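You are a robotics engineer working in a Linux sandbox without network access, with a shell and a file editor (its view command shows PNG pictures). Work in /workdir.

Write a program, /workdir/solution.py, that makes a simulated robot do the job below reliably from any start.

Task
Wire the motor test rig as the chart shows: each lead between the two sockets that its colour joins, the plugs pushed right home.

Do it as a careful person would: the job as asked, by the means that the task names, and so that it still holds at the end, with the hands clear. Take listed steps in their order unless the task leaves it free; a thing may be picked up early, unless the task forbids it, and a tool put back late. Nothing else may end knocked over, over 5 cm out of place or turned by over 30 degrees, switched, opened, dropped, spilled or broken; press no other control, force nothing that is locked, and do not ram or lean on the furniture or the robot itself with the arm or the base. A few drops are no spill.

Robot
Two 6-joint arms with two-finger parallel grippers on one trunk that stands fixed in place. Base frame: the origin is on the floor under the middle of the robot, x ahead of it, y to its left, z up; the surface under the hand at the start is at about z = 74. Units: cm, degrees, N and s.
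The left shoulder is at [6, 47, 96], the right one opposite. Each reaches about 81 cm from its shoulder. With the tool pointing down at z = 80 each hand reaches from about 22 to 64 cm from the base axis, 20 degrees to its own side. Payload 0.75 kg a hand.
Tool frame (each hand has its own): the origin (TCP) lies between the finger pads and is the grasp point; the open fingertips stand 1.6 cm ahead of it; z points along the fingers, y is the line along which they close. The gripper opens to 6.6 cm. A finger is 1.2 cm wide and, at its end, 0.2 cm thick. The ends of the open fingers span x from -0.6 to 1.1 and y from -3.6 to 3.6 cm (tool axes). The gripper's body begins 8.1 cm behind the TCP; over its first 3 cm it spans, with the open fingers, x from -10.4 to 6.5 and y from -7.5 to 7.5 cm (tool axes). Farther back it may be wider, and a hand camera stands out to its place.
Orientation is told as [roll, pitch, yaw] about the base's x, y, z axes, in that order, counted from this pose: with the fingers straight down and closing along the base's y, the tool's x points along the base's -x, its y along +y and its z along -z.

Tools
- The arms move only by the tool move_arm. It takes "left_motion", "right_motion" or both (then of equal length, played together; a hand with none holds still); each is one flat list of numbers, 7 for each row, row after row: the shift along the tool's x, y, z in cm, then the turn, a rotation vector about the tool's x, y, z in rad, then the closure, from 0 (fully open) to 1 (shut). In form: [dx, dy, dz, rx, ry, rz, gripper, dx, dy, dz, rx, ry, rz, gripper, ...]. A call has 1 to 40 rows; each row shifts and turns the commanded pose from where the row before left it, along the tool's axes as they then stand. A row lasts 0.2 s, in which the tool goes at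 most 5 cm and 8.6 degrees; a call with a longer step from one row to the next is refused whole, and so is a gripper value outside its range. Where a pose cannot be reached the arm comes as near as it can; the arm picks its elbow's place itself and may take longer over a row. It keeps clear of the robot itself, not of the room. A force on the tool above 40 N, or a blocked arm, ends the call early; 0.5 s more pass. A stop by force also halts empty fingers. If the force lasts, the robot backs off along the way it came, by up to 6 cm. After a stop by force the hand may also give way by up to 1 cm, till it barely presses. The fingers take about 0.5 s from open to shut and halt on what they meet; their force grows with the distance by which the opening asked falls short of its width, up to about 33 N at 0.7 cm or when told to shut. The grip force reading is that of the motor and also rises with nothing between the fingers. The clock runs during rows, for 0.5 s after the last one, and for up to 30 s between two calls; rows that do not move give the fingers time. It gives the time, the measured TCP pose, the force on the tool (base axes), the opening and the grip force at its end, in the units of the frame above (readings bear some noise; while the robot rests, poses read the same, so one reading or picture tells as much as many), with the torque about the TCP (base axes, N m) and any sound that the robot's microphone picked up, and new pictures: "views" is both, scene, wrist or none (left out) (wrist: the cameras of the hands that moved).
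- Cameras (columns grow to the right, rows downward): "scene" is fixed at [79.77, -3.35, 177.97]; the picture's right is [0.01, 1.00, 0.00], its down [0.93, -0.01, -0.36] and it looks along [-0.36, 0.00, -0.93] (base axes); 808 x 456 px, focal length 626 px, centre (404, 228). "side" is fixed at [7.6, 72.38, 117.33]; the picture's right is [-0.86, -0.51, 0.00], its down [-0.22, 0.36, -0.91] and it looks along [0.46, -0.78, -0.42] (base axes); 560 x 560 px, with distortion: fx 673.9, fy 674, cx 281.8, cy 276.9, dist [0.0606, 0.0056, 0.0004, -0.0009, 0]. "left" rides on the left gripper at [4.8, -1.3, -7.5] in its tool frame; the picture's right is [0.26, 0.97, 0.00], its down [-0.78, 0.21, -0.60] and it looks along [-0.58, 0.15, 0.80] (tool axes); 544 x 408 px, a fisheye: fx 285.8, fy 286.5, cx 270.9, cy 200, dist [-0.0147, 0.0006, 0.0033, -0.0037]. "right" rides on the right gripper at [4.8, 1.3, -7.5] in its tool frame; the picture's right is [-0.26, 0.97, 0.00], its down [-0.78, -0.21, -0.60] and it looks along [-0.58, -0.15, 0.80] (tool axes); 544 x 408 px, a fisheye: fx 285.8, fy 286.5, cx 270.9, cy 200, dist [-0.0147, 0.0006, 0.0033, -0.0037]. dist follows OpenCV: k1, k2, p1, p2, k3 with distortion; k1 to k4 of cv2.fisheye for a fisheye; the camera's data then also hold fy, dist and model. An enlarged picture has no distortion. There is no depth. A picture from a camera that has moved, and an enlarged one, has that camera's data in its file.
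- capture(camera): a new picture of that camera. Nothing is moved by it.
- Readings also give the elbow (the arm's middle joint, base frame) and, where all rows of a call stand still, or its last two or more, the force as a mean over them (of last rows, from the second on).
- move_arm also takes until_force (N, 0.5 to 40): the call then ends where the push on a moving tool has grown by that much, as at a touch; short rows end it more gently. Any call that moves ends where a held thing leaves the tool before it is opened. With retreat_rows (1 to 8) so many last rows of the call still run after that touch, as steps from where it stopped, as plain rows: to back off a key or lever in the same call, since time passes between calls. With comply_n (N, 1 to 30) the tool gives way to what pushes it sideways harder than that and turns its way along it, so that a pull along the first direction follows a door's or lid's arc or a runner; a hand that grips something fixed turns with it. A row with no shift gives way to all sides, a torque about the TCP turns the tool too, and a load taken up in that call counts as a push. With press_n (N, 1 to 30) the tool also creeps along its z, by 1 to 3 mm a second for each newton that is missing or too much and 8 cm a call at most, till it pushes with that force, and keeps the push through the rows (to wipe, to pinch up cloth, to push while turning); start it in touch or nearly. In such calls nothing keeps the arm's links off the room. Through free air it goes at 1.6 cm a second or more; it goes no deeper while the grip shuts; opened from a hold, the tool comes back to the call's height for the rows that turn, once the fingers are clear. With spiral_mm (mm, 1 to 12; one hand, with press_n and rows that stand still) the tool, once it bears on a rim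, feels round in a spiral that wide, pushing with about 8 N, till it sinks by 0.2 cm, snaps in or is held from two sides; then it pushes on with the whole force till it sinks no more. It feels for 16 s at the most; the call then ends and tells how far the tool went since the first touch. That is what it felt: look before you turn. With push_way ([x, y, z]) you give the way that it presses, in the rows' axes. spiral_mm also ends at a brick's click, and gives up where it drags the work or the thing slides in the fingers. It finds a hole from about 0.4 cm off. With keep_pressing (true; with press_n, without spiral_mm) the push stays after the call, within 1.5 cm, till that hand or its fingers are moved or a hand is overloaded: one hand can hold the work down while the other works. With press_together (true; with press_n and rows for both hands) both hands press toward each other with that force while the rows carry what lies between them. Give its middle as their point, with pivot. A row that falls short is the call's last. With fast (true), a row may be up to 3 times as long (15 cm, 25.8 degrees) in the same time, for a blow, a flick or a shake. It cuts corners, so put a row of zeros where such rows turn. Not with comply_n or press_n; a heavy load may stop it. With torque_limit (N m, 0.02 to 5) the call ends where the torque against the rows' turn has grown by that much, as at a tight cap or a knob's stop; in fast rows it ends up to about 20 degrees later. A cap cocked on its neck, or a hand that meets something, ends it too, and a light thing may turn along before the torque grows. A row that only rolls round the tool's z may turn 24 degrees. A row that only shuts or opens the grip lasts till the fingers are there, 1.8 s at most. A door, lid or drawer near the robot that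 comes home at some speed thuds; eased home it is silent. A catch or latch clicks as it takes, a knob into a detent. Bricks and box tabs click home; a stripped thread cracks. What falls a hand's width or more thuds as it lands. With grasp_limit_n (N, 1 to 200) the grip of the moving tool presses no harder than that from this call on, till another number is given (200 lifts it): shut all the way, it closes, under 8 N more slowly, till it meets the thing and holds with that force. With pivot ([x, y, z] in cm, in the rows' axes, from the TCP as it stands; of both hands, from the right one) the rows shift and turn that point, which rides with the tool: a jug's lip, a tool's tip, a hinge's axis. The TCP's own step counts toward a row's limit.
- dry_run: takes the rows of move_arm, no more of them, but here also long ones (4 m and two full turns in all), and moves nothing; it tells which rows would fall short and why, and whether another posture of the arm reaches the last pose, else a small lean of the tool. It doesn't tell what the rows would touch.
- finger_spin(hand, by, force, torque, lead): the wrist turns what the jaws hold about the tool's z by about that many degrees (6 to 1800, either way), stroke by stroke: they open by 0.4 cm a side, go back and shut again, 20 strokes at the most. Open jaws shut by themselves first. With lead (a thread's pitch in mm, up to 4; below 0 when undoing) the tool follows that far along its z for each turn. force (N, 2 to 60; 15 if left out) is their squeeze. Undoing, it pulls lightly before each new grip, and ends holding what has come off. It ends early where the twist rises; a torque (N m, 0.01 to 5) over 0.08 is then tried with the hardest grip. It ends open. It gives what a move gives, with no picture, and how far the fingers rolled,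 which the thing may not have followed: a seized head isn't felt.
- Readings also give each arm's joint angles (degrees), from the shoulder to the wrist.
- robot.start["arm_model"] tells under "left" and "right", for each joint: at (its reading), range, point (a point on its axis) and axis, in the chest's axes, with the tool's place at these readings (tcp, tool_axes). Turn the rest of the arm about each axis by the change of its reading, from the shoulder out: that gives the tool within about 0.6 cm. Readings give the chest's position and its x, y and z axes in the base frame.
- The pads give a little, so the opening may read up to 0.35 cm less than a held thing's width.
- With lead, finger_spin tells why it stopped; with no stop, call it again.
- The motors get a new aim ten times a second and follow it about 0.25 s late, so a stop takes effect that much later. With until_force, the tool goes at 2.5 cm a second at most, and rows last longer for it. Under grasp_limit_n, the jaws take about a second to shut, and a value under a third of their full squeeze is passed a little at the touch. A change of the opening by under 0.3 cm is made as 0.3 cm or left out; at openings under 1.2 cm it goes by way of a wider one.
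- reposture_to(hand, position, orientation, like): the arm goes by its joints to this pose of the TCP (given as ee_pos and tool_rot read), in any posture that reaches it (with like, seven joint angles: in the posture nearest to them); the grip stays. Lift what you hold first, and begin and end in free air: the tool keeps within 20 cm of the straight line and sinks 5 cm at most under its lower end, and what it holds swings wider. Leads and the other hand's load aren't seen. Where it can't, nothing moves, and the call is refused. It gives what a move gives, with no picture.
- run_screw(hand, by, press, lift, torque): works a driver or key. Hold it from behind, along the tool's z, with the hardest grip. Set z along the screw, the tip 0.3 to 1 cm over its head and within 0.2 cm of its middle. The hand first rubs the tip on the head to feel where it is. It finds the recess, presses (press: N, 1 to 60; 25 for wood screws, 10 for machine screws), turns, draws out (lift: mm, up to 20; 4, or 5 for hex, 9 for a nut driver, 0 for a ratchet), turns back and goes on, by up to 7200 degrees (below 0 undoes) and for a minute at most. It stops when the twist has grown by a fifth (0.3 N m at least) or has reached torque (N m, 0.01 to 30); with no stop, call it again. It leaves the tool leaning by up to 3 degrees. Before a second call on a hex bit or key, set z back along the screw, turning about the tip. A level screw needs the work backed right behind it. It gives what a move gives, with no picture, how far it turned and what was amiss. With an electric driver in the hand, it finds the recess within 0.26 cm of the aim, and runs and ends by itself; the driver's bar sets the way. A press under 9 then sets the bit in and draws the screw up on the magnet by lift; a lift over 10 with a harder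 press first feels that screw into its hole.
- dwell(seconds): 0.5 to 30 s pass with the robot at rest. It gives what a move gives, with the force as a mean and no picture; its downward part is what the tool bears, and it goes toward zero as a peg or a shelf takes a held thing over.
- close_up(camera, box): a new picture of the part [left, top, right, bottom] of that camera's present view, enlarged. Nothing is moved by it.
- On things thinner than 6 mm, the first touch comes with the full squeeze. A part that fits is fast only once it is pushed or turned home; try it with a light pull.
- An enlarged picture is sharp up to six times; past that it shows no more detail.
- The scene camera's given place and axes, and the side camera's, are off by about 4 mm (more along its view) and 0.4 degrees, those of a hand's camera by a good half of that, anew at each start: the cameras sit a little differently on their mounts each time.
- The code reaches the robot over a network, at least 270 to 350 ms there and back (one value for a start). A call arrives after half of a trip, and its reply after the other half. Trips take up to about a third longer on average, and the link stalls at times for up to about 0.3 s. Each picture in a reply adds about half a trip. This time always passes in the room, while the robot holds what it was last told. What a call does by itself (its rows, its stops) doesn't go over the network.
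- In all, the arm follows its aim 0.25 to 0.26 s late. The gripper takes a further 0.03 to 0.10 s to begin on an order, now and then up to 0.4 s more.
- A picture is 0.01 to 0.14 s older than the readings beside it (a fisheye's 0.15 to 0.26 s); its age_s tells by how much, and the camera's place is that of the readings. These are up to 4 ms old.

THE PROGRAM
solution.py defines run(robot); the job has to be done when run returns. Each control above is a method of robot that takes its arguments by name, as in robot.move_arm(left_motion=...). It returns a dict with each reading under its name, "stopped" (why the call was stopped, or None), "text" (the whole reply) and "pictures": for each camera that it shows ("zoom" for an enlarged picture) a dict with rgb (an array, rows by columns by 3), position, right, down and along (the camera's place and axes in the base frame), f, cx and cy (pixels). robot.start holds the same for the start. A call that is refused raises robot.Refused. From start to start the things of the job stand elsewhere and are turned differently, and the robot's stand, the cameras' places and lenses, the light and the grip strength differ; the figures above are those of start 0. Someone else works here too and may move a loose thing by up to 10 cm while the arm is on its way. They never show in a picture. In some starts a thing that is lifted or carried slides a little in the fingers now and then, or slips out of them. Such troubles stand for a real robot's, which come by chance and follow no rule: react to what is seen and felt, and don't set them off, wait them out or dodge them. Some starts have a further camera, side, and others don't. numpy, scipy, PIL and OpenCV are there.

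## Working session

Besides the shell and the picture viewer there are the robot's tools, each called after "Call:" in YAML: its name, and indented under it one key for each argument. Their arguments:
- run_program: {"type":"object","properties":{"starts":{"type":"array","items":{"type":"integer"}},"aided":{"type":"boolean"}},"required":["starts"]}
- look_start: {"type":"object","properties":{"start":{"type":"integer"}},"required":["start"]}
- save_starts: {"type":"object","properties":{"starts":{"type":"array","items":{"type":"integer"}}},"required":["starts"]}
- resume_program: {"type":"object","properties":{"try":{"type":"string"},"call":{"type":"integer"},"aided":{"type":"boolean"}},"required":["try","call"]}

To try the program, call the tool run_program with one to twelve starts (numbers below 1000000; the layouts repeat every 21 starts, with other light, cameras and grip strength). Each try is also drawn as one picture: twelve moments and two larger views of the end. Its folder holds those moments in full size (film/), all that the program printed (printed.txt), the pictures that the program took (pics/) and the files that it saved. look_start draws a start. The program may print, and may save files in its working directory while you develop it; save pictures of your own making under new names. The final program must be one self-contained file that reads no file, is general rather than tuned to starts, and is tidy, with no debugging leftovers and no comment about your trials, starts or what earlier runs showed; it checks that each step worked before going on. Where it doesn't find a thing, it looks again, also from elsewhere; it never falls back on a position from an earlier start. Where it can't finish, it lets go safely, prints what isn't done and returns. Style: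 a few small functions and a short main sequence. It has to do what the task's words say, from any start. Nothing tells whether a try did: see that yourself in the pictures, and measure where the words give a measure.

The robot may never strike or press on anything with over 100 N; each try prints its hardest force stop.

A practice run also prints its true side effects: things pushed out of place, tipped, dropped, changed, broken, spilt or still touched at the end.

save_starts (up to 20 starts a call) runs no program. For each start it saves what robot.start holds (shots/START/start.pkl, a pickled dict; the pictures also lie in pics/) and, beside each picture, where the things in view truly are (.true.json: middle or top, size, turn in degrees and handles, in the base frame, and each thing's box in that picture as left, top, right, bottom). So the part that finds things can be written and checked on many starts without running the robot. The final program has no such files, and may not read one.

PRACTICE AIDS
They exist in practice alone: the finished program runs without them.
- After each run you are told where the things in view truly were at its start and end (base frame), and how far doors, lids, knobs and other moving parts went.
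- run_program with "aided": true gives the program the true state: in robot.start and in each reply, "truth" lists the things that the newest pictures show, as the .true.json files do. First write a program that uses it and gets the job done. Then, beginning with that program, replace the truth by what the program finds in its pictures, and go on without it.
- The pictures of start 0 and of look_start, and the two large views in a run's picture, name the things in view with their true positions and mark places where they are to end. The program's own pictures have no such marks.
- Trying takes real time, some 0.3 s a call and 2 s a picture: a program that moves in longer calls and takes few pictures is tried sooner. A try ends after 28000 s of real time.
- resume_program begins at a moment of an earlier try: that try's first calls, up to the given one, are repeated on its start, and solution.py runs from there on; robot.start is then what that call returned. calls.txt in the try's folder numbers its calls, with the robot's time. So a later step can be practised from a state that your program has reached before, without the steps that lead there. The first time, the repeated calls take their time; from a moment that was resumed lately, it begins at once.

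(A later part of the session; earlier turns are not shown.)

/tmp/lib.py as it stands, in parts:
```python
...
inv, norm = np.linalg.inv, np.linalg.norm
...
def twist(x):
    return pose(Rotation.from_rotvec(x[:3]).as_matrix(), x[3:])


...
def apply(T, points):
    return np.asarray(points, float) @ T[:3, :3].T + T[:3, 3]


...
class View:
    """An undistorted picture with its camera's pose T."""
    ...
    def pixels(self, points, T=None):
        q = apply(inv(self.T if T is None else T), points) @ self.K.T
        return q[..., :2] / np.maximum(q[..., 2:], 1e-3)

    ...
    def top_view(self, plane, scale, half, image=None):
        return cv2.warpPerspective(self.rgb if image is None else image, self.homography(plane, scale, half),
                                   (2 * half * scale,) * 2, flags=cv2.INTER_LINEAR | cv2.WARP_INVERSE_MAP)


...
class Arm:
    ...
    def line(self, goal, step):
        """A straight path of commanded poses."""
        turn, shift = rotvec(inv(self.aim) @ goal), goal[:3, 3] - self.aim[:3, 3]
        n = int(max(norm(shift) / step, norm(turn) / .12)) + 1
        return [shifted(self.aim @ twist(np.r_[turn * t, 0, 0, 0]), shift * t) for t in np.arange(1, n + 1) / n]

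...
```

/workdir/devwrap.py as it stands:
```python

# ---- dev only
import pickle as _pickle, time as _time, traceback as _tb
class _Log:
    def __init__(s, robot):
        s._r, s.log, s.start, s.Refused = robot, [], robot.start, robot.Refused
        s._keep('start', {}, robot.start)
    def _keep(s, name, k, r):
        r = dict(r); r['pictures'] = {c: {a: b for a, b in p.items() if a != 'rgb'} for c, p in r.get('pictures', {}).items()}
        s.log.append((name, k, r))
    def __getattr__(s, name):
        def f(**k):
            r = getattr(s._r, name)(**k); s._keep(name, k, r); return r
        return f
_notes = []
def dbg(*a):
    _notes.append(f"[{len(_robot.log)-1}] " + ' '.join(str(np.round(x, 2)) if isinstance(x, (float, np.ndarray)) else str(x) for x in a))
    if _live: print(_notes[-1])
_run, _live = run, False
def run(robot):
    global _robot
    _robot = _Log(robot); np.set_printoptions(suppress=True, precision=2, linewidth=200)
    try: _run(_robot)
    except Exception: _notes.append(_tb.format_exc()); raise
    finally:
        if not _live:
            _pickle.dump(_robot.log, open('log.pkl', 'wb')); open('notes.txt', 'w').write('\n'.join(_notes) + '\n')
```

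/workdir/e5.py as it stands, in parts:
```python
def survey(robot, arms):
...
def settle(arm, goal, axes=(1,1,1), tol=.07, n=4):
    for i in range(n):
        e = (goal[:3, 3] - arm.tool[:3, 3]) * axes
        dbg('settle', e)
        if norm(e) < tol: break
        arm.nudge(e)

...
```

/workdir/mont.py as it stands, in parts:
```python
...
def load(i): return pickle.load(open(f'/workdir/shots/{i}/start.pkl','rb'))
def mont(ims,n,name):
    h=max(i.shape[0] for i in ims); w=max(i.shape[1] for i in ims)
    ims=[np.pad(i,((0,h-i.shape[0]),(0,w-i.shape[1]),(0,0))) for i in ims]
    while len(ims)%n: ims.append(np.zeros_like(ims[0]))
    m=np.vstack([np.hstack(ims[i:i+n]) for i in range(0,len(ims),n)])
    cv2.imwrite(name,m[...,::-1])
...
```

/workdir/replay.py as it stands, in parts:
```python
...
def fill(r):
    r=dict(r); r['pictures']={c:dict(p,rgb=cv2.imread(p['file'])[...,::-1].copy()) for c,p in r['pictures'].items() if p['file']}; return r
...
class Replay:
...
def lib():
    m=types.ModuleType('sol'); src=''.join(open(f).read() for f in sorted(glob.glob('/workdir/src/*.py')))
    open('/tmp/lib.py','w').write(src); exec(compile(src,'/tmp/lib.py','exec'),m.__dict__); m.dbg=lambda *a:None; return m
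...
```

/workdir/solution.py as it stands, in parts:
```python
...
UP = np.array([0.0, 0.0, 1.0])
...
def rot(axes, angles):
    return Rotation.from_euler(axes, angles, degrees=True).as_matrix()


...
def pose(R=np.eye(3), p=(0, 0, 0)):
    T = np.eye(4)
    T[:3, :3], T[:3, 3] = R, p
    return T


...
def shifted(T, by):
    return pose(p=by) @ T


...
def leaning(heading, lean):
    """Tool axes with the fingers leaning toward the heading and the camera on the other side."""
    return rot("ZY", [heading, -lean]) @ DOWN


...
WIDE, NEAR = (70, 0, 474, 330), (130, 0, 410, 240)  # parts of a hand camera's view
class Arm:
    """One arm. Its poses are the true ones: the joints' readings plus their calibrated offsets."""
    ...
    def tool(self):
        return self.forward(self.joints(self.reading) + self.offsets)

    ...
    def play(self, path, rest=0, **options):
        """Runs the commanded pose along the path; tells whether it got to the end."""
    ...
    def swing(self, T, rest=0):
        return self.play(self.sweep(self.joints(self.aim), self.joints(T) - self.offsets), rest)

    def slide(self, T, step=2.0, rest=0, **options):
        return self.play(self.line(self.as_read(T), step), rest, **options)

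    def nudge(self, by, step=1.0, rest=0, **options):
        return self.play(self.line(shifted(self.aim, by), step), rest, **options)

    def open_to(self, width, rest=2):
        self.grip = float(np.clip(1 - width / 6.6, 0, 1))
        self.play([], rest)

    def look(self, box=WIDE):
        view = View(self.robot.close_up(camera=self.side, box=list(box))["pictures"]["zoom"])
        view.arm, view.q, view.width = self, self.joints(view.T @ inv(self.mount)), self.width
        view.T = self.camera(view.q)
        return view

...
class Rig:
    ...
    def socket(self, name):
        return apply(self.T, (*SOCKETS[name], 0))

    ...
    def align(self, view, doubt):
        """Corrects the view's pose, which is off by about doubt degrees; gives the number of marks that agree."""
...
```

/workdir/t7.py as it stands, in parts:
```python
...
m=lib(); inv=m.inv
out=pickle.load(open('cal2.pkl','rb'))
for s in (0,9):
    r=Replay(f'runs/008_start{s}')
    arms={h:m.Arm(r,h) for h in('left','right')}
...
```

```bash
cd /workdir && cat runs/007_start0/calls.txt | cut -c1-160 | tail -22; ls runs/007_start0/pics; cat last.sh mont.py m.py; python3 -c "
import json
d=json.load(open('shots/0/pics/000_scene.true.json'))
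for t in (d if isinstance(d,list) else d.get('things',d)): print(t)
" | cut -c1-250 | grep -i -E "plug|chart" | head -14
```

```text
24 54.4 s move_arm
25 54.8 s close_up
26 56.0 s move_arm
27 57.1 s move_arm
28 58.2 s move_arm
29 59.2 s move_arm
30 60.4 s move_arm
31 61.4 s move_arm
32 62.5 s move_arm
33 64.0 s move_arm
34 64.4 s close_up
35 66.5 s move_arm
36 66.8 s close_up
37 71.1 s move_arm
38 71.4 s close_up
39 73.5 s move_arm
40 74.5 s move_arm
41 75.6 s move_arm
42 76.7 s move_arm
43 77.8 s move_arm
44 78.1 s close_up
45 78.9 s close_up
000_left.json
000_left.png
000_right.json
000_right.png
000_scene.json
000_scene.png
000_side.json
000_side.png
005_zoom.json
005_zoom.png
008_zoom.json
008_zoom.png
010_zoom.json
010_zoom.png
013_zoom.json
013_zoom.png
017_zoom.json
017_zoom.png
019_zoom.json
019_zoom.png
022_zoom.json
022_zoom.png
025_zoom.json
025_zoom.png
032_zoom.json
032_zoom.png
043_zoom.json
043_zoom.png
046_zoom.json
046_zoom.png
048_zoom.json
048_zoom.png
055_zoom.json
055_zoom.png
056_zoom.json
056_zoom.png
cd /workdir; cd $(ls -d runs/* | tail -1)/pics; pwd; python3 ../../../m.py ${1:-3} $(ls *.png | grep -v '^000_' | tail -${2:-100})
import pickle,cv2,numpy as np,sys
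def load(i): return pickle.load(open(f'/workdir/shots/{i}/start.pkl','rb'))
def mont(ims,n,name):
    h=max(i.shape[0] for i in ims); w=max(i.shape[1] for i in ims)
    ims=[np.pad(i,((0,h-i.shape[0]),(0,w-i.shape[1]),(0,0))) for i in ims]
    while len(ims)%n: ims.append(np.zeros_like(ims[0]))
    m=np.vstack([np.hstack(ims[i:i+n]) for i in range(0,len(ims),n)])
    cv2.imwrite(name,m[...,::-1])
if __name__=='__main__':
  for k in range(4):
    ims=[]
    for i in range(k*6,k*6+6):
        im=load(i)['pictures']['scene']['rgb'].copy()
        cv2.putText(im,str(i),(10,30),0,1,(255,255,0),2); ims.append(im)
    mont(ims,2,f'v/scene{k}.png')
import sys,cv2,numpy as np
from mont import mont
n=int(sys.argv[1]); ims=[]
for f in sys.argv[2:]:
    im=cv2.imread(f)[...,::-1].copy(); cv2.putText(im,f.split('/')[-1][:-4],(5,15),0,.5,(255,0,255),1); ims.append(im)
mont(ims,n,'/workdir/v/m.png')
{'name': 'red plug', 'centre': [35.5, 32.4, 74.6], 'size': [1.1, 1.1, 5.3], 'yaw': -71.0, 'tilt': 90, 'foot_top_z': [74.0, 75.1], 'box': [597, 200, 612, 226]}
{'name': 'red plug', 'centre': [36.9, 28.4, 74.6], 'size': [1.1, 1.1, 5.3], 'yaw': -71.0, 'tilt': 90, 'foot_top_z': [74.0, 75.1], 'box': [576, 207, 591, 234]}
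{'name': 'yellow plug', 'centre': [40.3, 23.7, 74.6], 'size': [1.1, 1.1, 5.3], 'yaw': -78.0, 'tilt': 90, 'foot_top_z': [74.0, 75.1], 'box': [553, 225, 564, 253]}
{'name': 'yellow plug', 'centre': [41.2, 19.6, 74.6], 'size': [1.1, 1.1, 5.3], 'yaw': -78.0, 'tilt': 90, 'foot_top_z': [74.0, 75.1], 'box': [530, 229, 541, 257]}
{'name': 'green plug', 'centre': [40.0, 11.9, 74.6], 'size': [1.1, 1.1, 5.3], 'yaw': -59.0, 'tilt': 90, 'foot_top_z': [74.0, 75.1], 'box': [482, 225, 500, 250]}
{'name': 'green plug', 'centre': [42.2, 8.3, 74.6], 'size': [1.1, 1.1, 5.3], 'yaw': -59.0, 'tilt': 90, 'foot_top_z': [74.0, 75.1], 'box': [462, 236, 480, 261]}
{'name': 'blue plug', 'centre': [31.6, -27.7, 74.6], 'size': [1.1, 1.1, 5.3], 'yaw': -55.0, 'tilt': 90, 'foot_top_z': [74.0, 75.1], 'box': [262, 182, 279, 205]}
{'name': 'blue plug', 'centre': [34.0, -31.1, 74.6], 'size': [1.1, 1.1, 5.3], 'yaw': -55.0, 'tilt': 90, 'foot_top_z': [74.0, 75.1], 'box': [242, 194, 258, 217]}
{'name': 'black plug', 'centre': [57.9, -39.7, 74.6], 'size': [1.1, 1.1, 5.3], 'yaw': -56.0, 'tilt': 90, 'foot_top_z': [74.0, 75.1], 'box': [178, 325, 194, 352]}
{'name': 'black plug', 'centre': [60.2, -43.2, 74.6], 'size': [1.1, 1.1, 5.3], 'yaw': -56.0, 'tilt': 90, 'foot_top_z': [74.0, 75.1], 'box': [155, 339, 171, 367]}
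{'name': 'wiring chart', 'centre': [77.0, 0.8, 87.3], 'size': [42.0, 19.3, 26.5], 'yaw': -94.0, 'tilt': 0, 'foot_top_z': [74.0, 100.5], 'box': [271, 387, 592, 456]}
```

```bash
cd /workdir && python3 - <<'EOF'
s=open('e5.py').read()
s=s[:s.index('def run(robot):')]
open('e_survey.py','w').write(s)
EOF
cat > e7.py <<'EOF'
def run(robot):
    global rig, arms
    arms = [Arm(robot, s) for s in ("left", "right")]
    rig = survey(robot, arms)
    arm = arms[0]
    sh=rig.T[:3,3]-(49.3,-10.2,78)
    G=np.array([0,0,1.3])
    for mode,(c,az,name,hd) in enumerate((((41.2,19.6,74.55),12,'SWITCH OUT',-15),((36.9,28.4,74.55),19,'SUPPLY +',-15))):
        c=np.array(c)+sh
        u=rot('Z',az)[:,0]; R=leaning(az,-40)
        T=pose(R,c+0.75*u-R@G)
        arm.grip=.6
        arm.swing(shifted(T,8*UP))
        arm.slide(shifted(T,1.5*UP)); settle(arm,shifted(T,1.5*UP),(1,1,0),.15)
        arm.look(NEAR)
        arm.nudge(-3*UP,until_force=6); dbg(arm.tool[:3,3]-T[:3,3],arm.force,arm.reply['text'][:300])
        arm.look(NEAR)
        arm.open_to(0); dbg(arm.width,arm.tool[:3,3]-T[:3,3])
        arm.look(NEAR)
        arm.slide(shifted(T,12*UP),rest=1)
        arm.look((210,50,330,200))
        R=leaning(hd,50); S=rig.socket(name)
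        H=pose(R,S+3.4*UP-R@G)
        arm.swing(shifted(H,9*UP))
        arm.slide(shifted(H,.5*UP),rest=1); settle(arm,shifted(H,.5*UP))
        v=arm.look(NEAR); T0=v.T; dbg(rig.align(v,1.5),(v.T-T0)[:3,3])
        arm.look((210,50,330,200))
        if mode==0:
            for i in range(3):
                arm.nudge(-.5*UP); dbg(arm.tool[:3,3]-H[:3,3],arm.force,(arm.reading-arm.aim)[:3,3])
            arm.look((210,50,330,200))
        way=[float(v) for v in arm.tool[:3,:3].T@-UP]
        arm.play([],3,press_n=22,spiral_mm=4,push_way=way); dbg(arm.tool[:3,3]-H[:3,3],arm.force,arm.reply['stopped'],arm.reply['text'])
        arm.aim=arm.reading
        arm.look((210,50,330,200))
        arm.open_to(2.6); dbg(arm.tool[:3,3]-H[:3,3],arm.force)
        arm.look((210,50,330,200))
        arm.nudge(-4*arm.tool[:3,2],rest=1)
        arm.look(NEAR)
        arm.nudge(10*UP,3)
EOF
cat src/*.py e_survey.py e7.py devwrap.py > solution.py
```

```text
(no output)
```

Call:
run_program:
  starts: [0]

```text
start 0: the program ran to its end; ended at 139 s after 76 calls; force stops 0; side effects: none; picture: runs/009_start0/film.png
truly, at the start (base frame, cm): red lead middle [46.6, 34.1, 74.2]; red plug middle [35.5, 32.4, 74.6], turned -71.0 degrees; red plug middle [36.9, 28.4, 74.6], turned -71.0 degrees; yellow lead middle [51.6, 23.9, 74.2]; yellow plug middle [40.3, 23.7, 74.6], turned -78.0 degrees; yellow plug middle [41.2, 19.6, 74.6], turned -78.0 degrees; green lead middle [50.5, 15.7, 74.2]; green plug middle [40.0, 11.9, 74.6], turned -59.0 degrees; green plug middle [42.2, 8.3, 74.6], turned -59.0 degrees; blue lead middle [43.0, -27.3, 74.2]; blue plug middle [31.6, -27.7, 74.6], turned -55.0 degrees; blue plug middle [34.0, -31.1, 74.6], turned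 -55.0 degrees; black lead middle [68.2, -35.3, 74.2]; black plug middle [57.9, -39.7, 74.6], turned -56.0 degrees; black plug middle [60.2, -43.2, 74.6], turned -56.0 degrees; wiring chart middle [77.0, 0.8, 87.3], turned -94.0 degrees
truly, at the end (base frame, cm): red lead middle [59.1, 7.8, 78.1]; red plug middle [49.9, 18.7, 74.7], turned -142.0 degrees; red plug middle [54.0, 1.8, 79.3], turned -105.0 degrees; yellow lead middle [52.3, 4.8, 77.3]; yellow plug middle [44.3, 14.2, 75.0], turned 34.0 degrees; yellow plug middle [47.3, -5.2, 78.8], turned -164.0 degrees; green lead middle [50.7, 15.4, 74.2]; green plug middle [40.0, 11.8, 74.6], turned -63.0 degrees; green plug middle [42.2, 8.3, 74.6], turned -59.0 degrees; blue lead middle [43.0, -27.3, 74.2]; blue plug middle [31.6, -27.7, 74.6], turned -55.0 degrees; blue plug middle [34.0, -31.1, 74.6], turned -55.0 degrees; black lead middle [68.2, -35.3, 74.2]; black plug middle [57.9, -39.7, 74.6], turned -56.0 degrees; black plug middle [60.2, -43.2, 74.6], turned -56.0 degrees; wiring chart middle [77.0, 0.8, 87.3], turned -94.0 degrees
```

```bash
cd /workdir && tail -n +26 runs/009_start0/notes.txt; bash last.sh 4 17; python3 -c "
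import cv2; print(cv2.imread('/workdir/v/m.png').shape)"
```

```text
[20] 0.51 [ 50.47 -10.64  78.06] [-0.45  0.54 -0.39  0.59 -3.78  1.63] [ 0.    0.    0.    0.01 -0.25  0.41] [-0.7   0.28  0.05  0.8  -3.17 -1.04] [ 0.    0.    0.   -0.02 -0.03  0.13]
[22] settle [-0.03  0.23 -0.  ]
[23] settle [-0.07  0.23 -0.  ]
[24] settle [0.12 0.   0.  ]
[26] [-0.21  0.12  0.17] [-1.5  0.1 -2. ] t: 55.2
left_ee_pos: [42.93, 20.27, 76.91]
left_tool_rot: [3.0, 43.7, 14.3]
left_wrist_force: [-1.5, 0.1, -2.0]
left_wrist_torque: [-0.11, -0.19, 0.1]
left_gripper_width: 2.6
left_grip_force: 0.1
left_joint angles: [25.7, 62.0, 0.0, 54.7, 24.2, 100.3, 35.0]
left_elbow: [32.4, 34.31, 104.79]
right_ee
[28] 1.01 [-0.22  0.14  0.22]
[33] settle [-0.22 -0.14 -0.94]
[34] settle [-0.19 -0.25  0.22]
[35] settle [0.04 0.   0.15]
[36] settle [0.07 0.01 0.17]
[38] 23 [ 0.   -0.02  0.03]
[40] [0.03 0.02 0.25] [-2.8  6.5  3. ] [0.34 0.39 0.67]
[41] [ 0.01  0.01 -0.14] [-2.6  5.9  2.7] [0.33 0.38 0.79]
[42] [ 0.04 -0.01 -0.33] [-3.3  3.7  4.1] [0.37 0.36 1.11]
[44] [-1.32  0.09 -2.66] [-1.1  1.6 -0.5] stopped in row 3 (left hand): the held thing left the tool; the commanded pose is now the measured one t: 92.5
left_ee_pos: [44.22, -2.88, 80.06]
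left_tool_rot: [0.6, -51.5, -11.2]
left_wrist_force: [-1.1, 1.6, -0.5]
left_mean force: [-1.16, 0.97, 10.44]
left_wrist_torque: [-0.12, 0.1, -0.1]
left_gripper_width: 0.0
left_grip_force: 25.4
left_joint angles: [64.1, 52.8, 0.0, 71.5, -68.0, 42.7, 100.9]
left_elbow: [18.01, 22.31, 109.42]
right_ee_pos: [29.96, -29.98, 99.82]
right_tool_rot: [0.5, 0.0, -0.1]
right_wrist_force: [-0.9, 0.7, 0.0]
right_mean force: [-0.07, 0.03, -0.05]
right_wrist_torque: [-0.02, 0.01, -0.02]
right_gripper_width: 6.6
right_grip_force: 0.0
right_joint angles: [35.1, -11.1, 0.0, 114.2, 0.4, 76.7, 35.1]
right_elbow: [6.11, -47.01, 126.59]
left joints allow a turn about the tool's z of: [270.0, -70.0]
the left tool went since the first touch: [-1.45, 0.19, -2.29]
chest position: [-0.01, 0.02, 96.01]
chest axes: [[1.0, 0.0, 0.0], [0.0, 1.0, 0.0], [0.0, 0.0, 1.0]]
stopped in row 3 (left hand): the held thing left the tool; the commanded pose is now the measured one
[46] [-1.72 -0.16 -2.69] [-1.7  0.   0.5]
[52] settle [-0.1   0.18 -0.  ]
[53] settle [-0.11  0.21 -0.  ]
[54] settle [ 0.    0.01 -0.  ]
[56] [-0.31  0.15 -0.51] [0.1 0.  0.4] t: 110.6
left_ee_pos: [38.33, 28.95, 76.23]
left_tool_rot: [1.9, 43.9, 21.0]
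left_wrist_force: [0.1, 0.0, 0.4]
left_wrist_torque: [0.02, -0.13, 0.06]
left_gripper_width: 2.63
left_grip_force: 0.9
left_joint angles: [16.8, 47.8, 0.0, 87.0, 23.6, 84.0, 26.1]
left_elbow: [31.1, 39.39, 111.81]
right_ee_
[58] 1.04 [-0.31  0.15 -0.5 ]
[63] settle [-0.16  0.03 -0.37]
[64] settle [-0.09 -0.04  0.04]
[65] settle [-0.1  -0.05  0.11]
[66] settle [-0.02 -0.01  0.14]
[68] 6 [-0.06 -0.06  0.02]
[70] [ 0.25  0.01 -2.05] [-1.5  3.1  1.8] stopped in row 3 (left hand): it sank and bears again, or is held from two sides; the commanded pose is now the measured one t: 131.8
left_ee_pos: [54.98, 3.26, 80.53]
left_tool_rot: [0.9, -51.5, -10.9]
left_wrist_force: [-1.5, 3.1, 1.8]
left_mean force: [-2.28, 2.46, 8.44]
left_wrist_torque: [-0.13, -0.1, -0.16]
left_gripper_width: 1.04
left_grip_force: 32.5
left_joint angles: [50.7, 53.7, 0.0, 68.6, -67.5, 33.7, 91.2]
left_elbow: [23.5, 25.6, 109.0]
right_ee_pos: [29.96, -29.97, 99.82]
right_tool_rot: [0.5, 0.0, -0.1]
right_wrist_force: [0.2, 0.9, -0.5]
right_mean force: [-0.05, -0.04, 0.06]
right_wrist_torque: [0.0, -0.02, -0.02]
right_gripper_width: 6.6
right_grip_force: 0.0
right_joint angles: [35.1, -11.1, 0.0, 114.2, 0.4, 76.7, 35.1]
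right_elbow: [6.11, -47.01, 126.59]
left joints allow a turn about the tool's z of: [260.0, -80.0]
the left tool went since the first touch: [0.26, 0.0, -1.6]
chest position: [-0.02, 0.02, 96.01]
chest axes: [[1.0, 0.0, 0.0001], [0.0, 1.0, 0.0], [-0.0001, 0.0, 1.0]]
heard: snap
stopped in row 3 (left hand): it sank and bears again, or is held from two sides; the commanded pose is now the measured one
[72] [ 0.24  0.01 -2.05] [ 0.2  1.1 -0.4]
/workdir/runs/009_start0/pics
(2720, 2176, 3)
```

View /workdir/v/m.png

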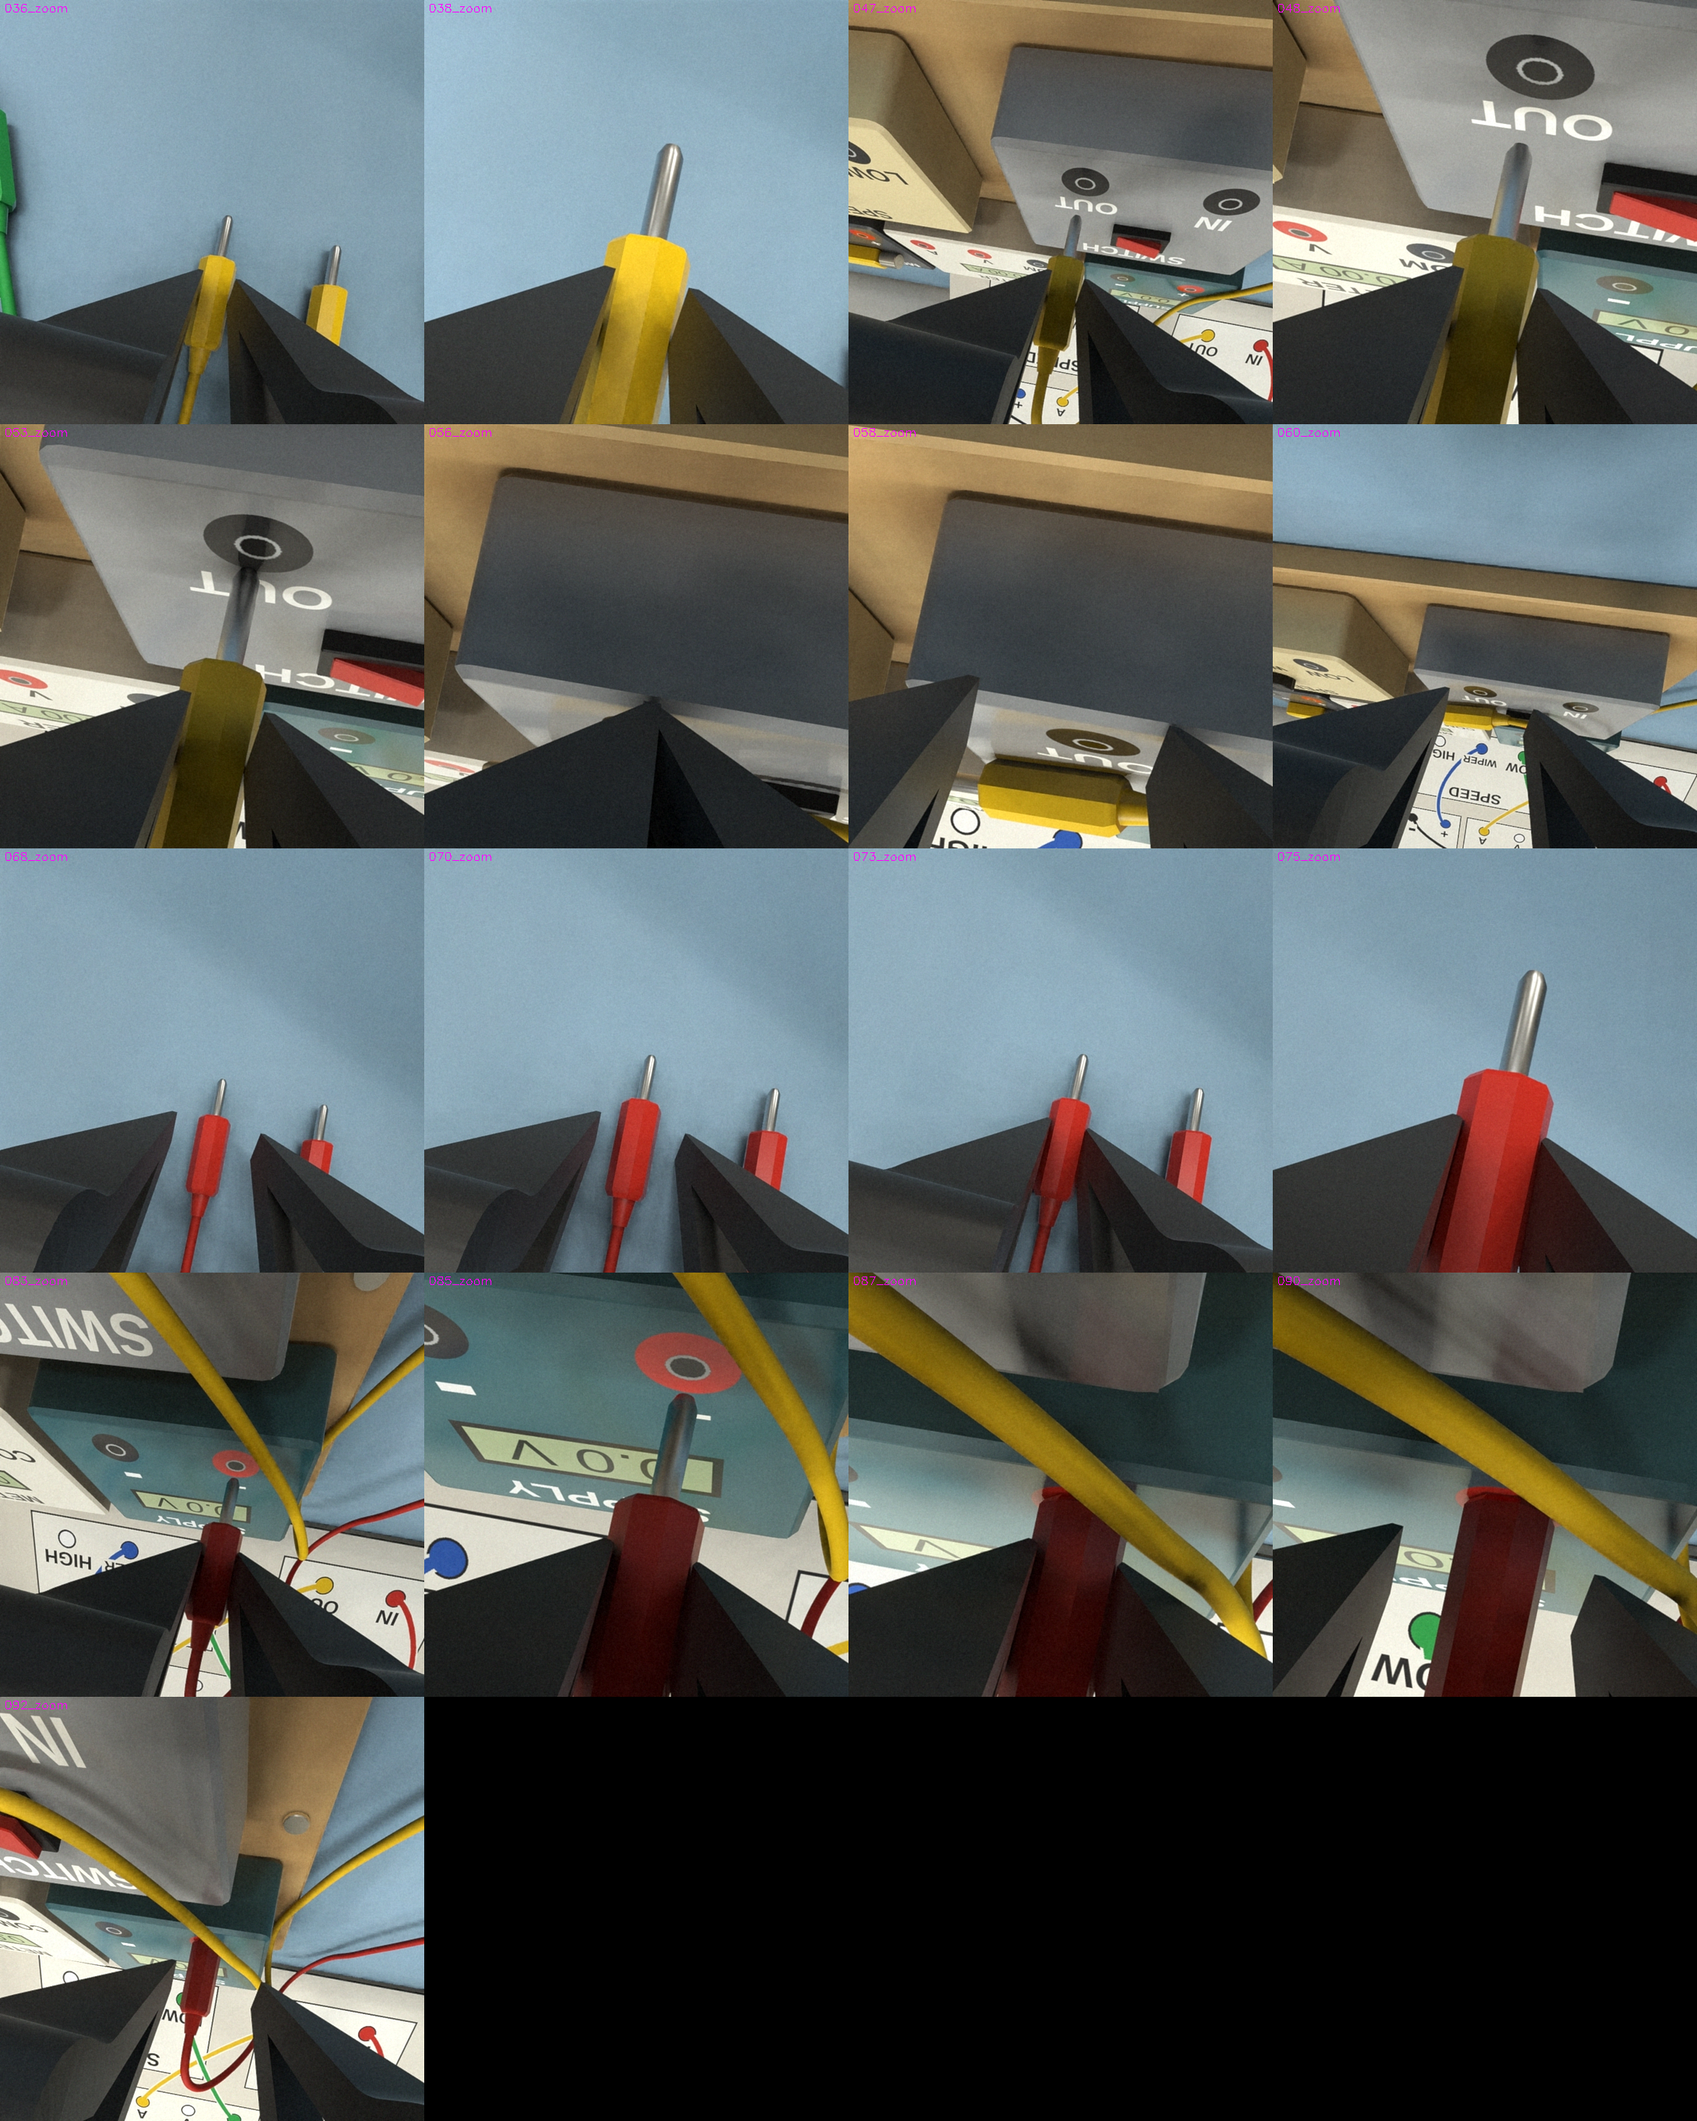

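```bash
cd /workdir && cat > t8.py <<'EOF'
from replay import *
from mont import load as ld, mont
m=lib()
ims=[]
for s in range(21):
    v=m.View(ld(s)['pictures']['scene'])
    t=v.top_view(m.pose(p=(48,-5,74.5)),5,56)[115:425]
    t=t.copy(); cv2.putText(t,str(s),(5,20),0,.7,(255,0,255),2); ims.append(t)
mont(ims,3,'v/m.png')
EOF
python3 t8.py
```

```text
(no output)
```

View /workdir/v/m.png

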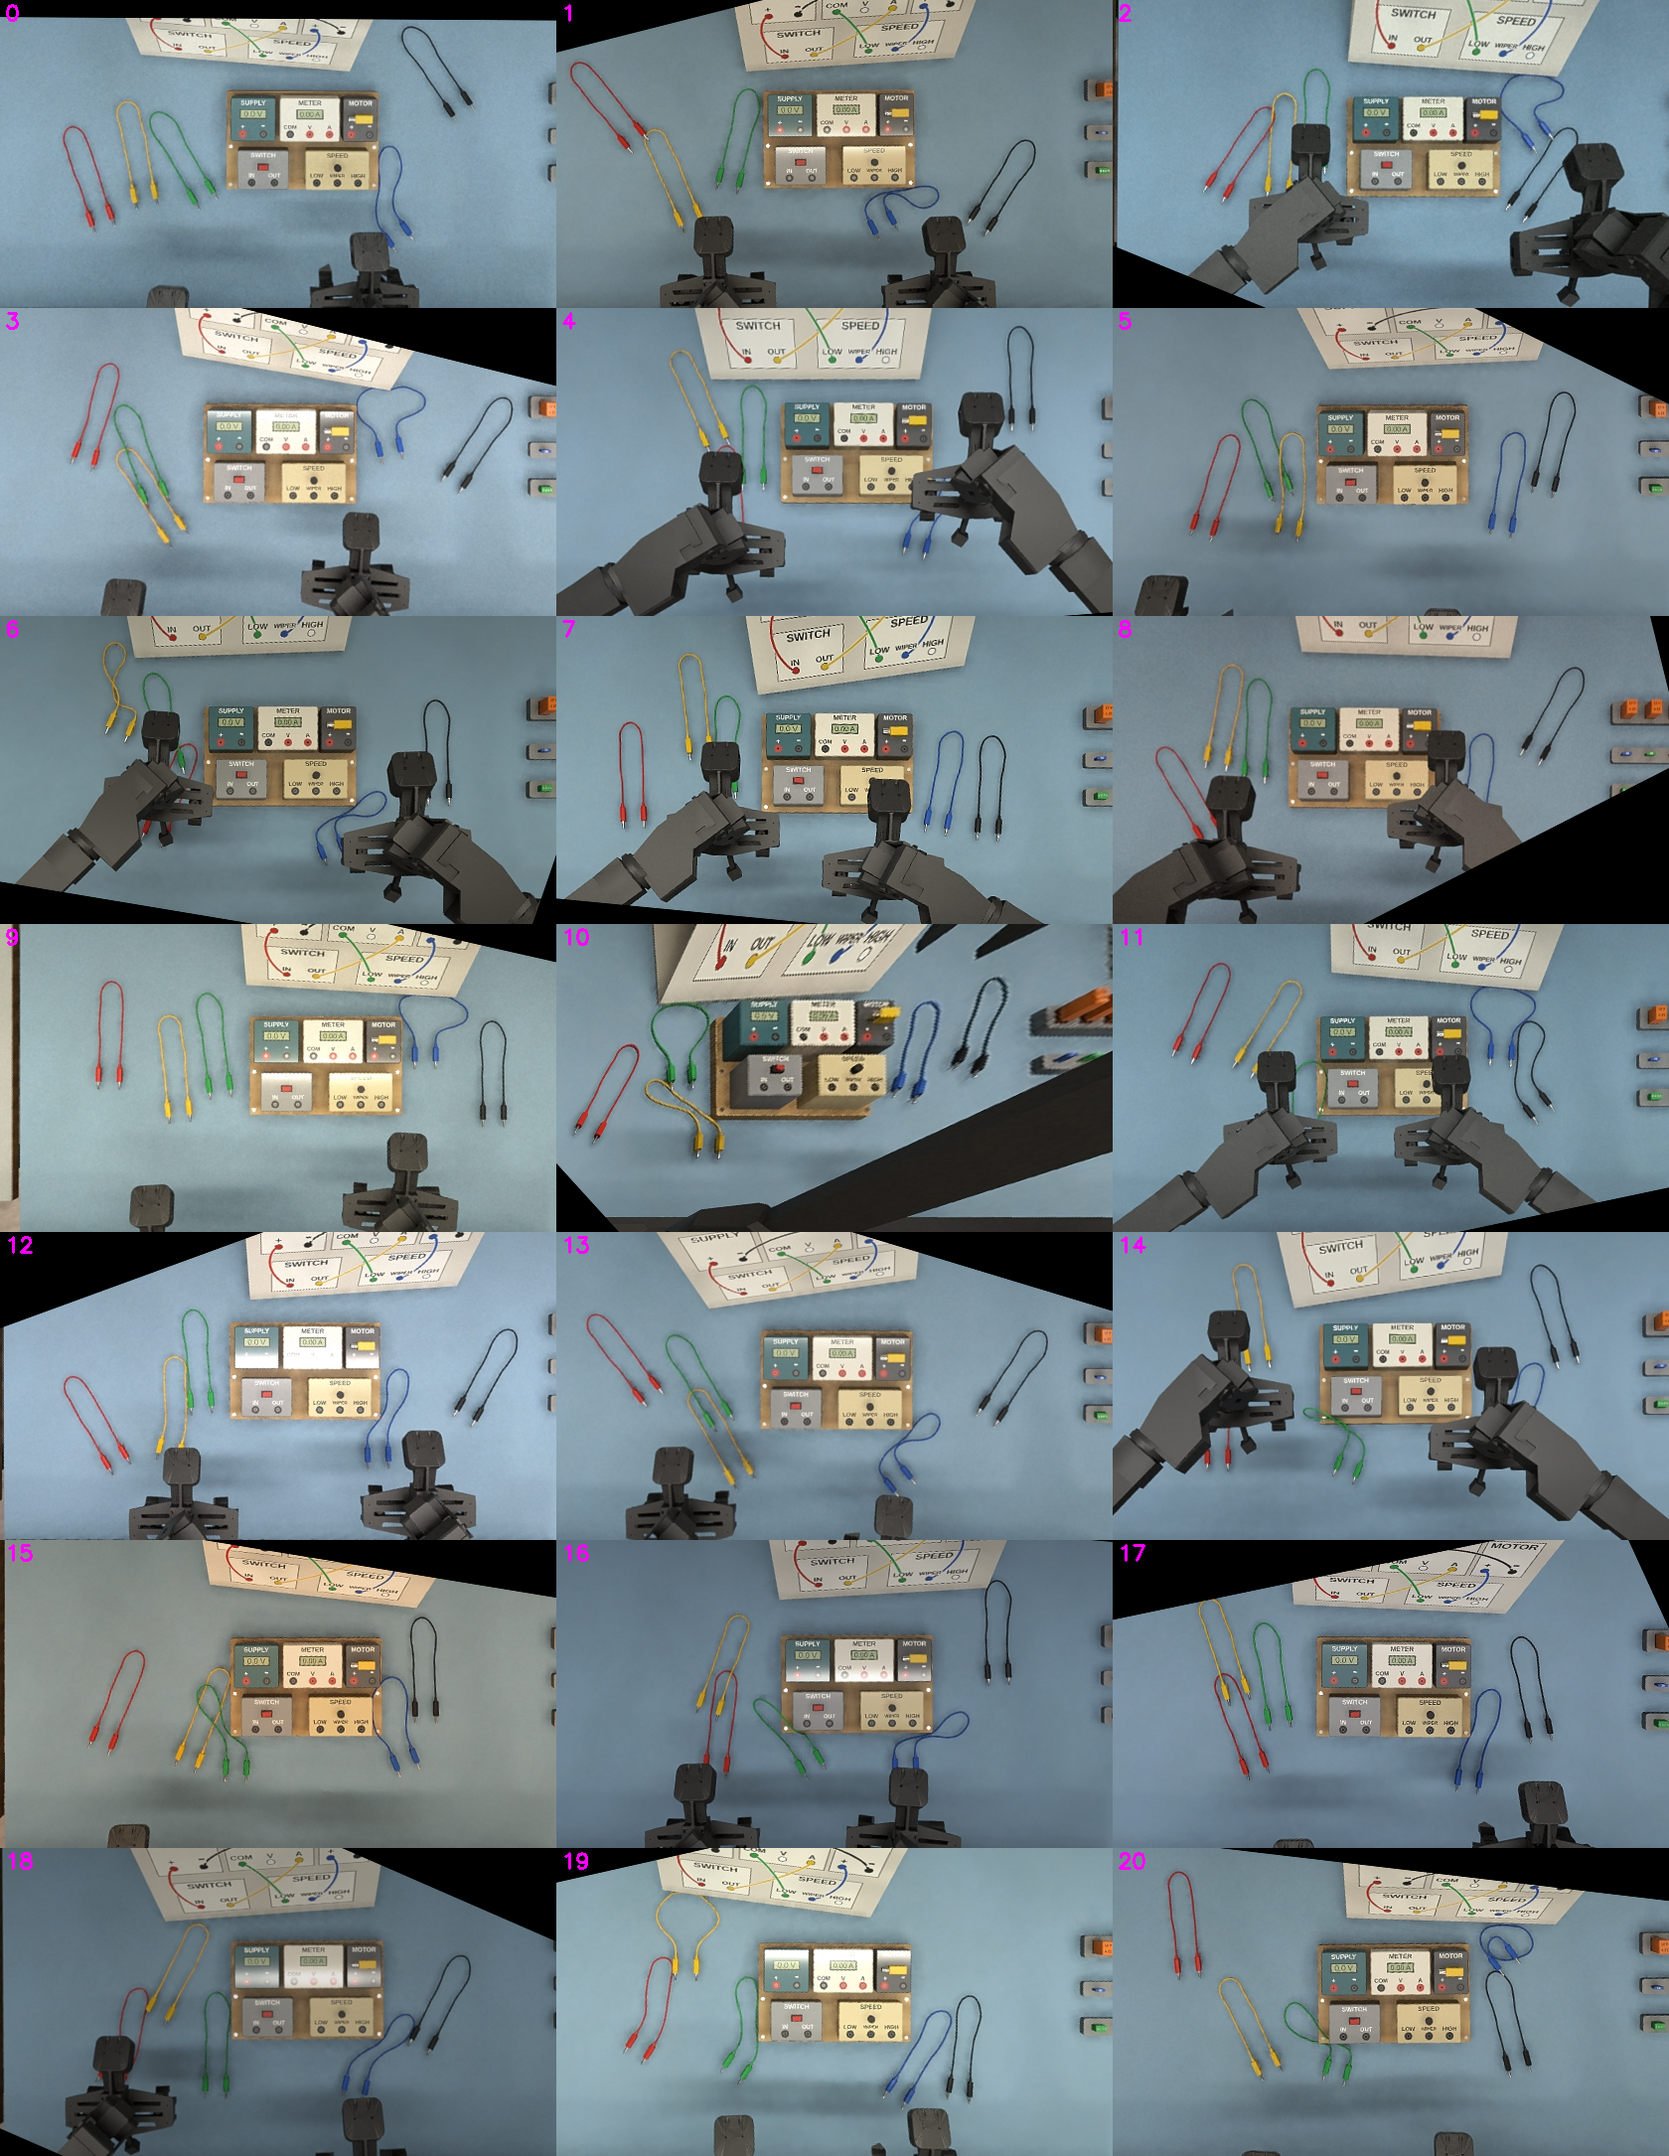

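```bash
cd /workdir && cat > t9.py <<'EOF'
from replay import *
from mont import mont
import pickle
m=lib()
out=pickle.load(open('cal2.pkl','rb'))
ME={(0,'left'):([-0.05,0.02,0.04],[0.01,-0.29,0.41]),(0,'right'):([0.12,-0.07,-0.07],[0.08,-0.05,0.26]),
(3,'left'):([-0.21,-0.1,-0.02],[-0.1,0.12,0.32]),(3,'right'):([0.22,-0.19,-0.12],[0.13,0.32,-0.04]),
(9,'left'):([-0.21,-0.1,-0.13],[-0.05,-0.03,-0.34]),(9,'right'):([0.05,-0.22,-0.08],[-0.15,-0.01,0.22]),
(29,'left'):([0.18,0.03,0.05],[0.02,-0.27,0.2]),(29,'right'):([0.02,-0.17,-0.1],[-0.2,0.32,0])}
ims=[]
for s in (0,3,9,29):
    r=Replay(f'runs/008_start{s}')
    for h in ('left','right'):
        arm=m.Arm(r,h); D=[d for d in out[s] if d['h']==h]
        v=m.View(fill(r.L[D[0]['i']][2])['pictures']['zoom'])
        med=np.percentile([cv2.imread(d['file'])[...,::-1] for d in D],70,axis=0).astype(np.uint8)
        a,b=ME[s,h]
        tool=v.T@m.inv(arm.mount@m.twist(np.r_[np.radians(a),b])); tool0=v.T@m.inv(arm.mount)
        row=[]
        for sd in (-1,1):
            pts=[(x,sd*3.3,1.6) for x in(-.5,.5)]
            c=v.pixels(m.apply(tool0,(0,sd*3.3,1.6))).astype(int)
            Z=4; crop=cv2.resize(np.clip(med[c[1]-30:c[1]+35,c[0]-27:c[0]+27]*1.5,0,255).astype(np.uint8),None,fx=Z,fy=Z,interpolation=cv2.INTER_CUBIC)
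            for T,col in ((tool,(255,0,0)),(tool0,(0,255,0))):
                p=((v.pixels(m.apply(T,pts))-(c-(27,30))+.5)*Z).astype(int)
                cv2.line(crop,tuple(map(int,p[0])),tuple(map(int,p[1])),col,1)
            row.append(crop)
        im=np.hstack(row).copy(); cv2.putText(im,f'{s}{h}',(5,15),0,.5,(255,0,255),1); ims.append(im)
mont(ims,4,'v/m.png')
EOF
python3 t9.py
```

```text
(no output)
```

View /workdir/v/m.png

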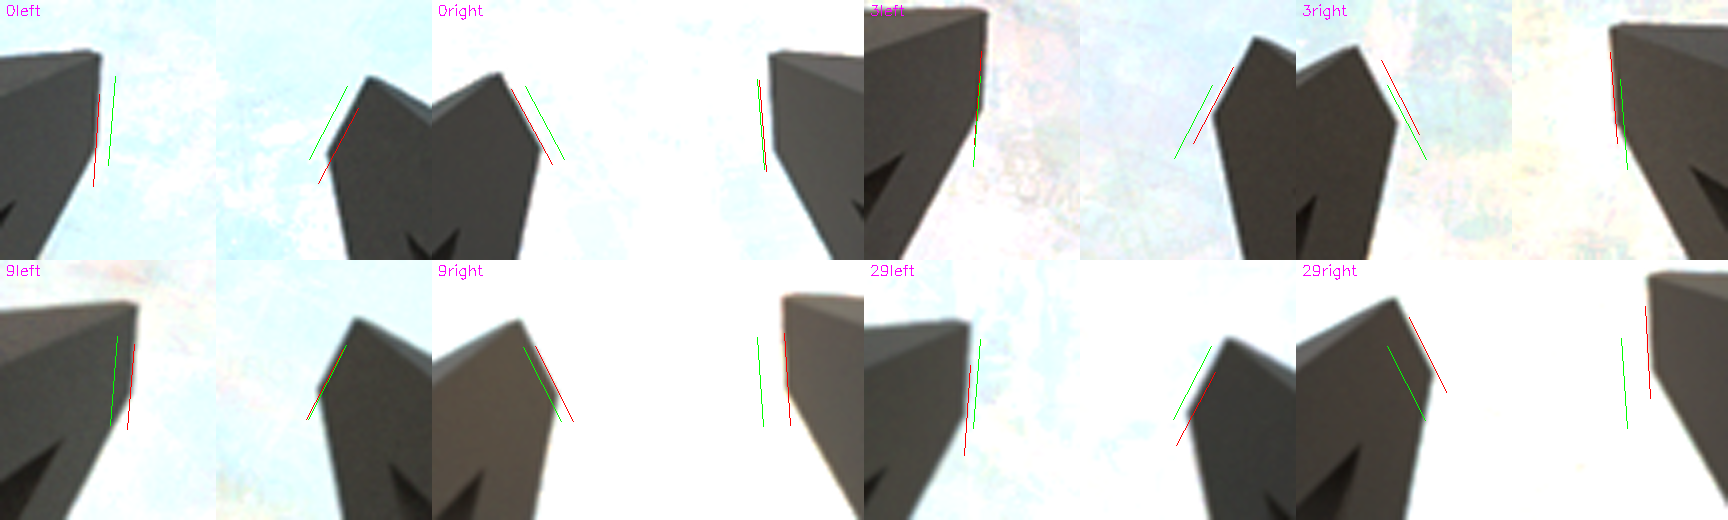

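```bash
cd /workdir && cat > t10.py <<'EOF'
exec(open('t9.py').read().split('ims=[]')[0])
from scipy.optimize import least_squares
C={(0,'left'):[(101,55),(95,147),(154,76),(113,153)],(0,'right'):[(67,73),(109,148),(121,55),(127,148)],
(3,'left'):[(124,12),(119,105),(175,37),(133,118)],(3,'right'):[(61,46),(102,124),(98,28),(104,122)],
(9,'left'):[(138,45),(132,140),(141,57),(101,130)],(9,'right'):[(88,60),(126,135),(135,37),(141,135)],
(29,'left'):[(106,62),(101,155),(148,77),(108,155)],(29,'right'):[(99,38),(137,115),(136,15),(142,112)]}
for s in (0,3,9,29):
    r=Replay(f'runs/008_start{s}')
    for h in ('left','right'):
        arm=m.Arm(r,h); D=[d for d in out[s] if d['h']==h]
        v=m.View(fill(r.L[D[0]['i']][2])['pictures']['zoom'])
        a,b=ME[s,h]
        tool=v.T@m.inv(arm.mount@m.twist(np.r_[np.radians(a),b])); tool0=v.T@m.inv(arm.mount)
        px=[]
        for k,sd in enumerate((-1,1)):
            c=v.pixels(m.apply(tool0,(0,sd*3.3,1.6))).astype(int)
            px+=[np.array(p)/4-.5+c-(27,30) for p in C[s,h][2*k:2*k+2]]
        w=D[0]['rep'][h+'_gripper_width']
        f=lambda x:(v.pixels(m.apply(tool,[(xx,x[3]+sd*w/2,x[2]) for sd in(-1,1) for xx in x[:2]]))-px).ravel()
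        o=least_squares(f,[.5,-.5,1.6,0]); 
        o2=least_squares(lambda x:f([x[0],x[1],1.6,x[2]]),[.5,-.5,0])
        print(s,h,w,o.x,o.fun.std().round(2),o2.x,o2.fun.std().round(2))
EOF
python3 t10.py
```

```text
0 left 6.6 [ 0.86 -0.11  1.67 -0.03] 0.22 [ 0.89 -0.08 -0.03] 0.52
0 right 6.6 [ 0.8  -0.16  1.42  0.06] 0.13 [ 0.74 -0.24  0.05] 1.1
3 left 6.59 [ 0.91 -0.07  1.57  0.04] 0.5 [ 0.89 -0.08  0.04] 0.54
3 right 6.59 [ 0.85 -0.14  1.33 -0.04] 0.33 [ 0.76 -0.25 -0.06] 1.58
9 left 6.6 [ 0.89 -0.15  1.67 -0.01] 0.32 [ 0.91 -0.12 -0.01] 0.51
9 right 6.6 [ 0.86 -0.13  1.57 -0.  ] 0.25 [ 0.85 -0.14 -0.  ] 0.3
29 left 6.59 [ 0.92 -0.07  1.62 -0.04] 0.26 [ 0.93 -0.06 -0.04] 0.3
29 right 6.59 [ 0.85 -0.15  1.45  0.02] 0.38 [ 0.8  -0.22  0.01] 0.96
```

```bash
cd /workdir && cat e4.py | head -40; ls runs/006_start1/pics | grep png | tr '\n' ' '; cd runs; python3 ../m.py 4 $(for s in 1 3 10 12; do ls 006_start$s/pics/*zoom.png | sed -n '9,10p'; done)
```

```text
def run(robot):
    d=D(robot)
    goj(d,'right',[28,-42,100],lean(0,0)); goj(d,'left',[28,42,100],lean(0,0))
    d.call('capture',camera='scene')
    c=robot.start['pictures']['scene']
    P=np.array([[x,y,77] for x in(41,65) for y in(-27,27)])-c['position']
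    u=P@c['right']/(P@c['along'])*c['f']+c['cx'];v=P@c['down']/(P@c['along'])*c['f']+c['cy']
    d.call('close_up',camera='scene',box=[int(u.min()),int(v.min()),int(u.max()),int(v.max())])
    for h,s in(('left',1),('right',-1)):
        for p,a,t in (([40,5,98],0,0),([42,10,92],-10,-12),([44,8,90],-60,0),([40,12,90],-40,-10),([38,10,88],20,10),([46,4,90],-20,25),([45,8,84],-10,50),([52,8,85],-15,50),([53,-2,85],-25,50),([52,4,85],-70,50),([45,0,85],-10,50),([46,25,88],-80,0),([50,22,86],-90,-15),([34,5,82],-20,0)):
            p=np.array(p)*[1,s,1]; R=lean(a*s,t); q=ik(h,p,R)
            if q is None or q[1]>68: print('skip',p,a,t); continue
            goj(d,h,p,R)
            d.call('close_up',camera=h,box=[110,0,430,280])
        goj(d,h,[36,25*s,95],lean(0,0))
        goj(d,h,[28,42*s,100],lean(0,0))
    d.save()
000_left.png 000_right.png 000_scene.png 000_side.png 004_scene.png 005_zoom.png 007_zoom.png 010_zoom.png 013_zoom.png 015_zoom.png 018_zoom.png 020_zoom.png 023_zoom.png 025_zoom.png 027_zoom.png 030_zoom.png 033_zoom.png 036_zoom.png 038_zoom.png 041_zoom.png 046_zoom.png 049_zoom.png 051_zoom.png 054_zoom.png 056_zoom.png 059_zoom.png 061_zoom.png 064_zoom.png 066_zoom.png 069_zoom.png 072_zoom.png 074_zoom.png 077_zoom.png 080_zoom.png 
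```

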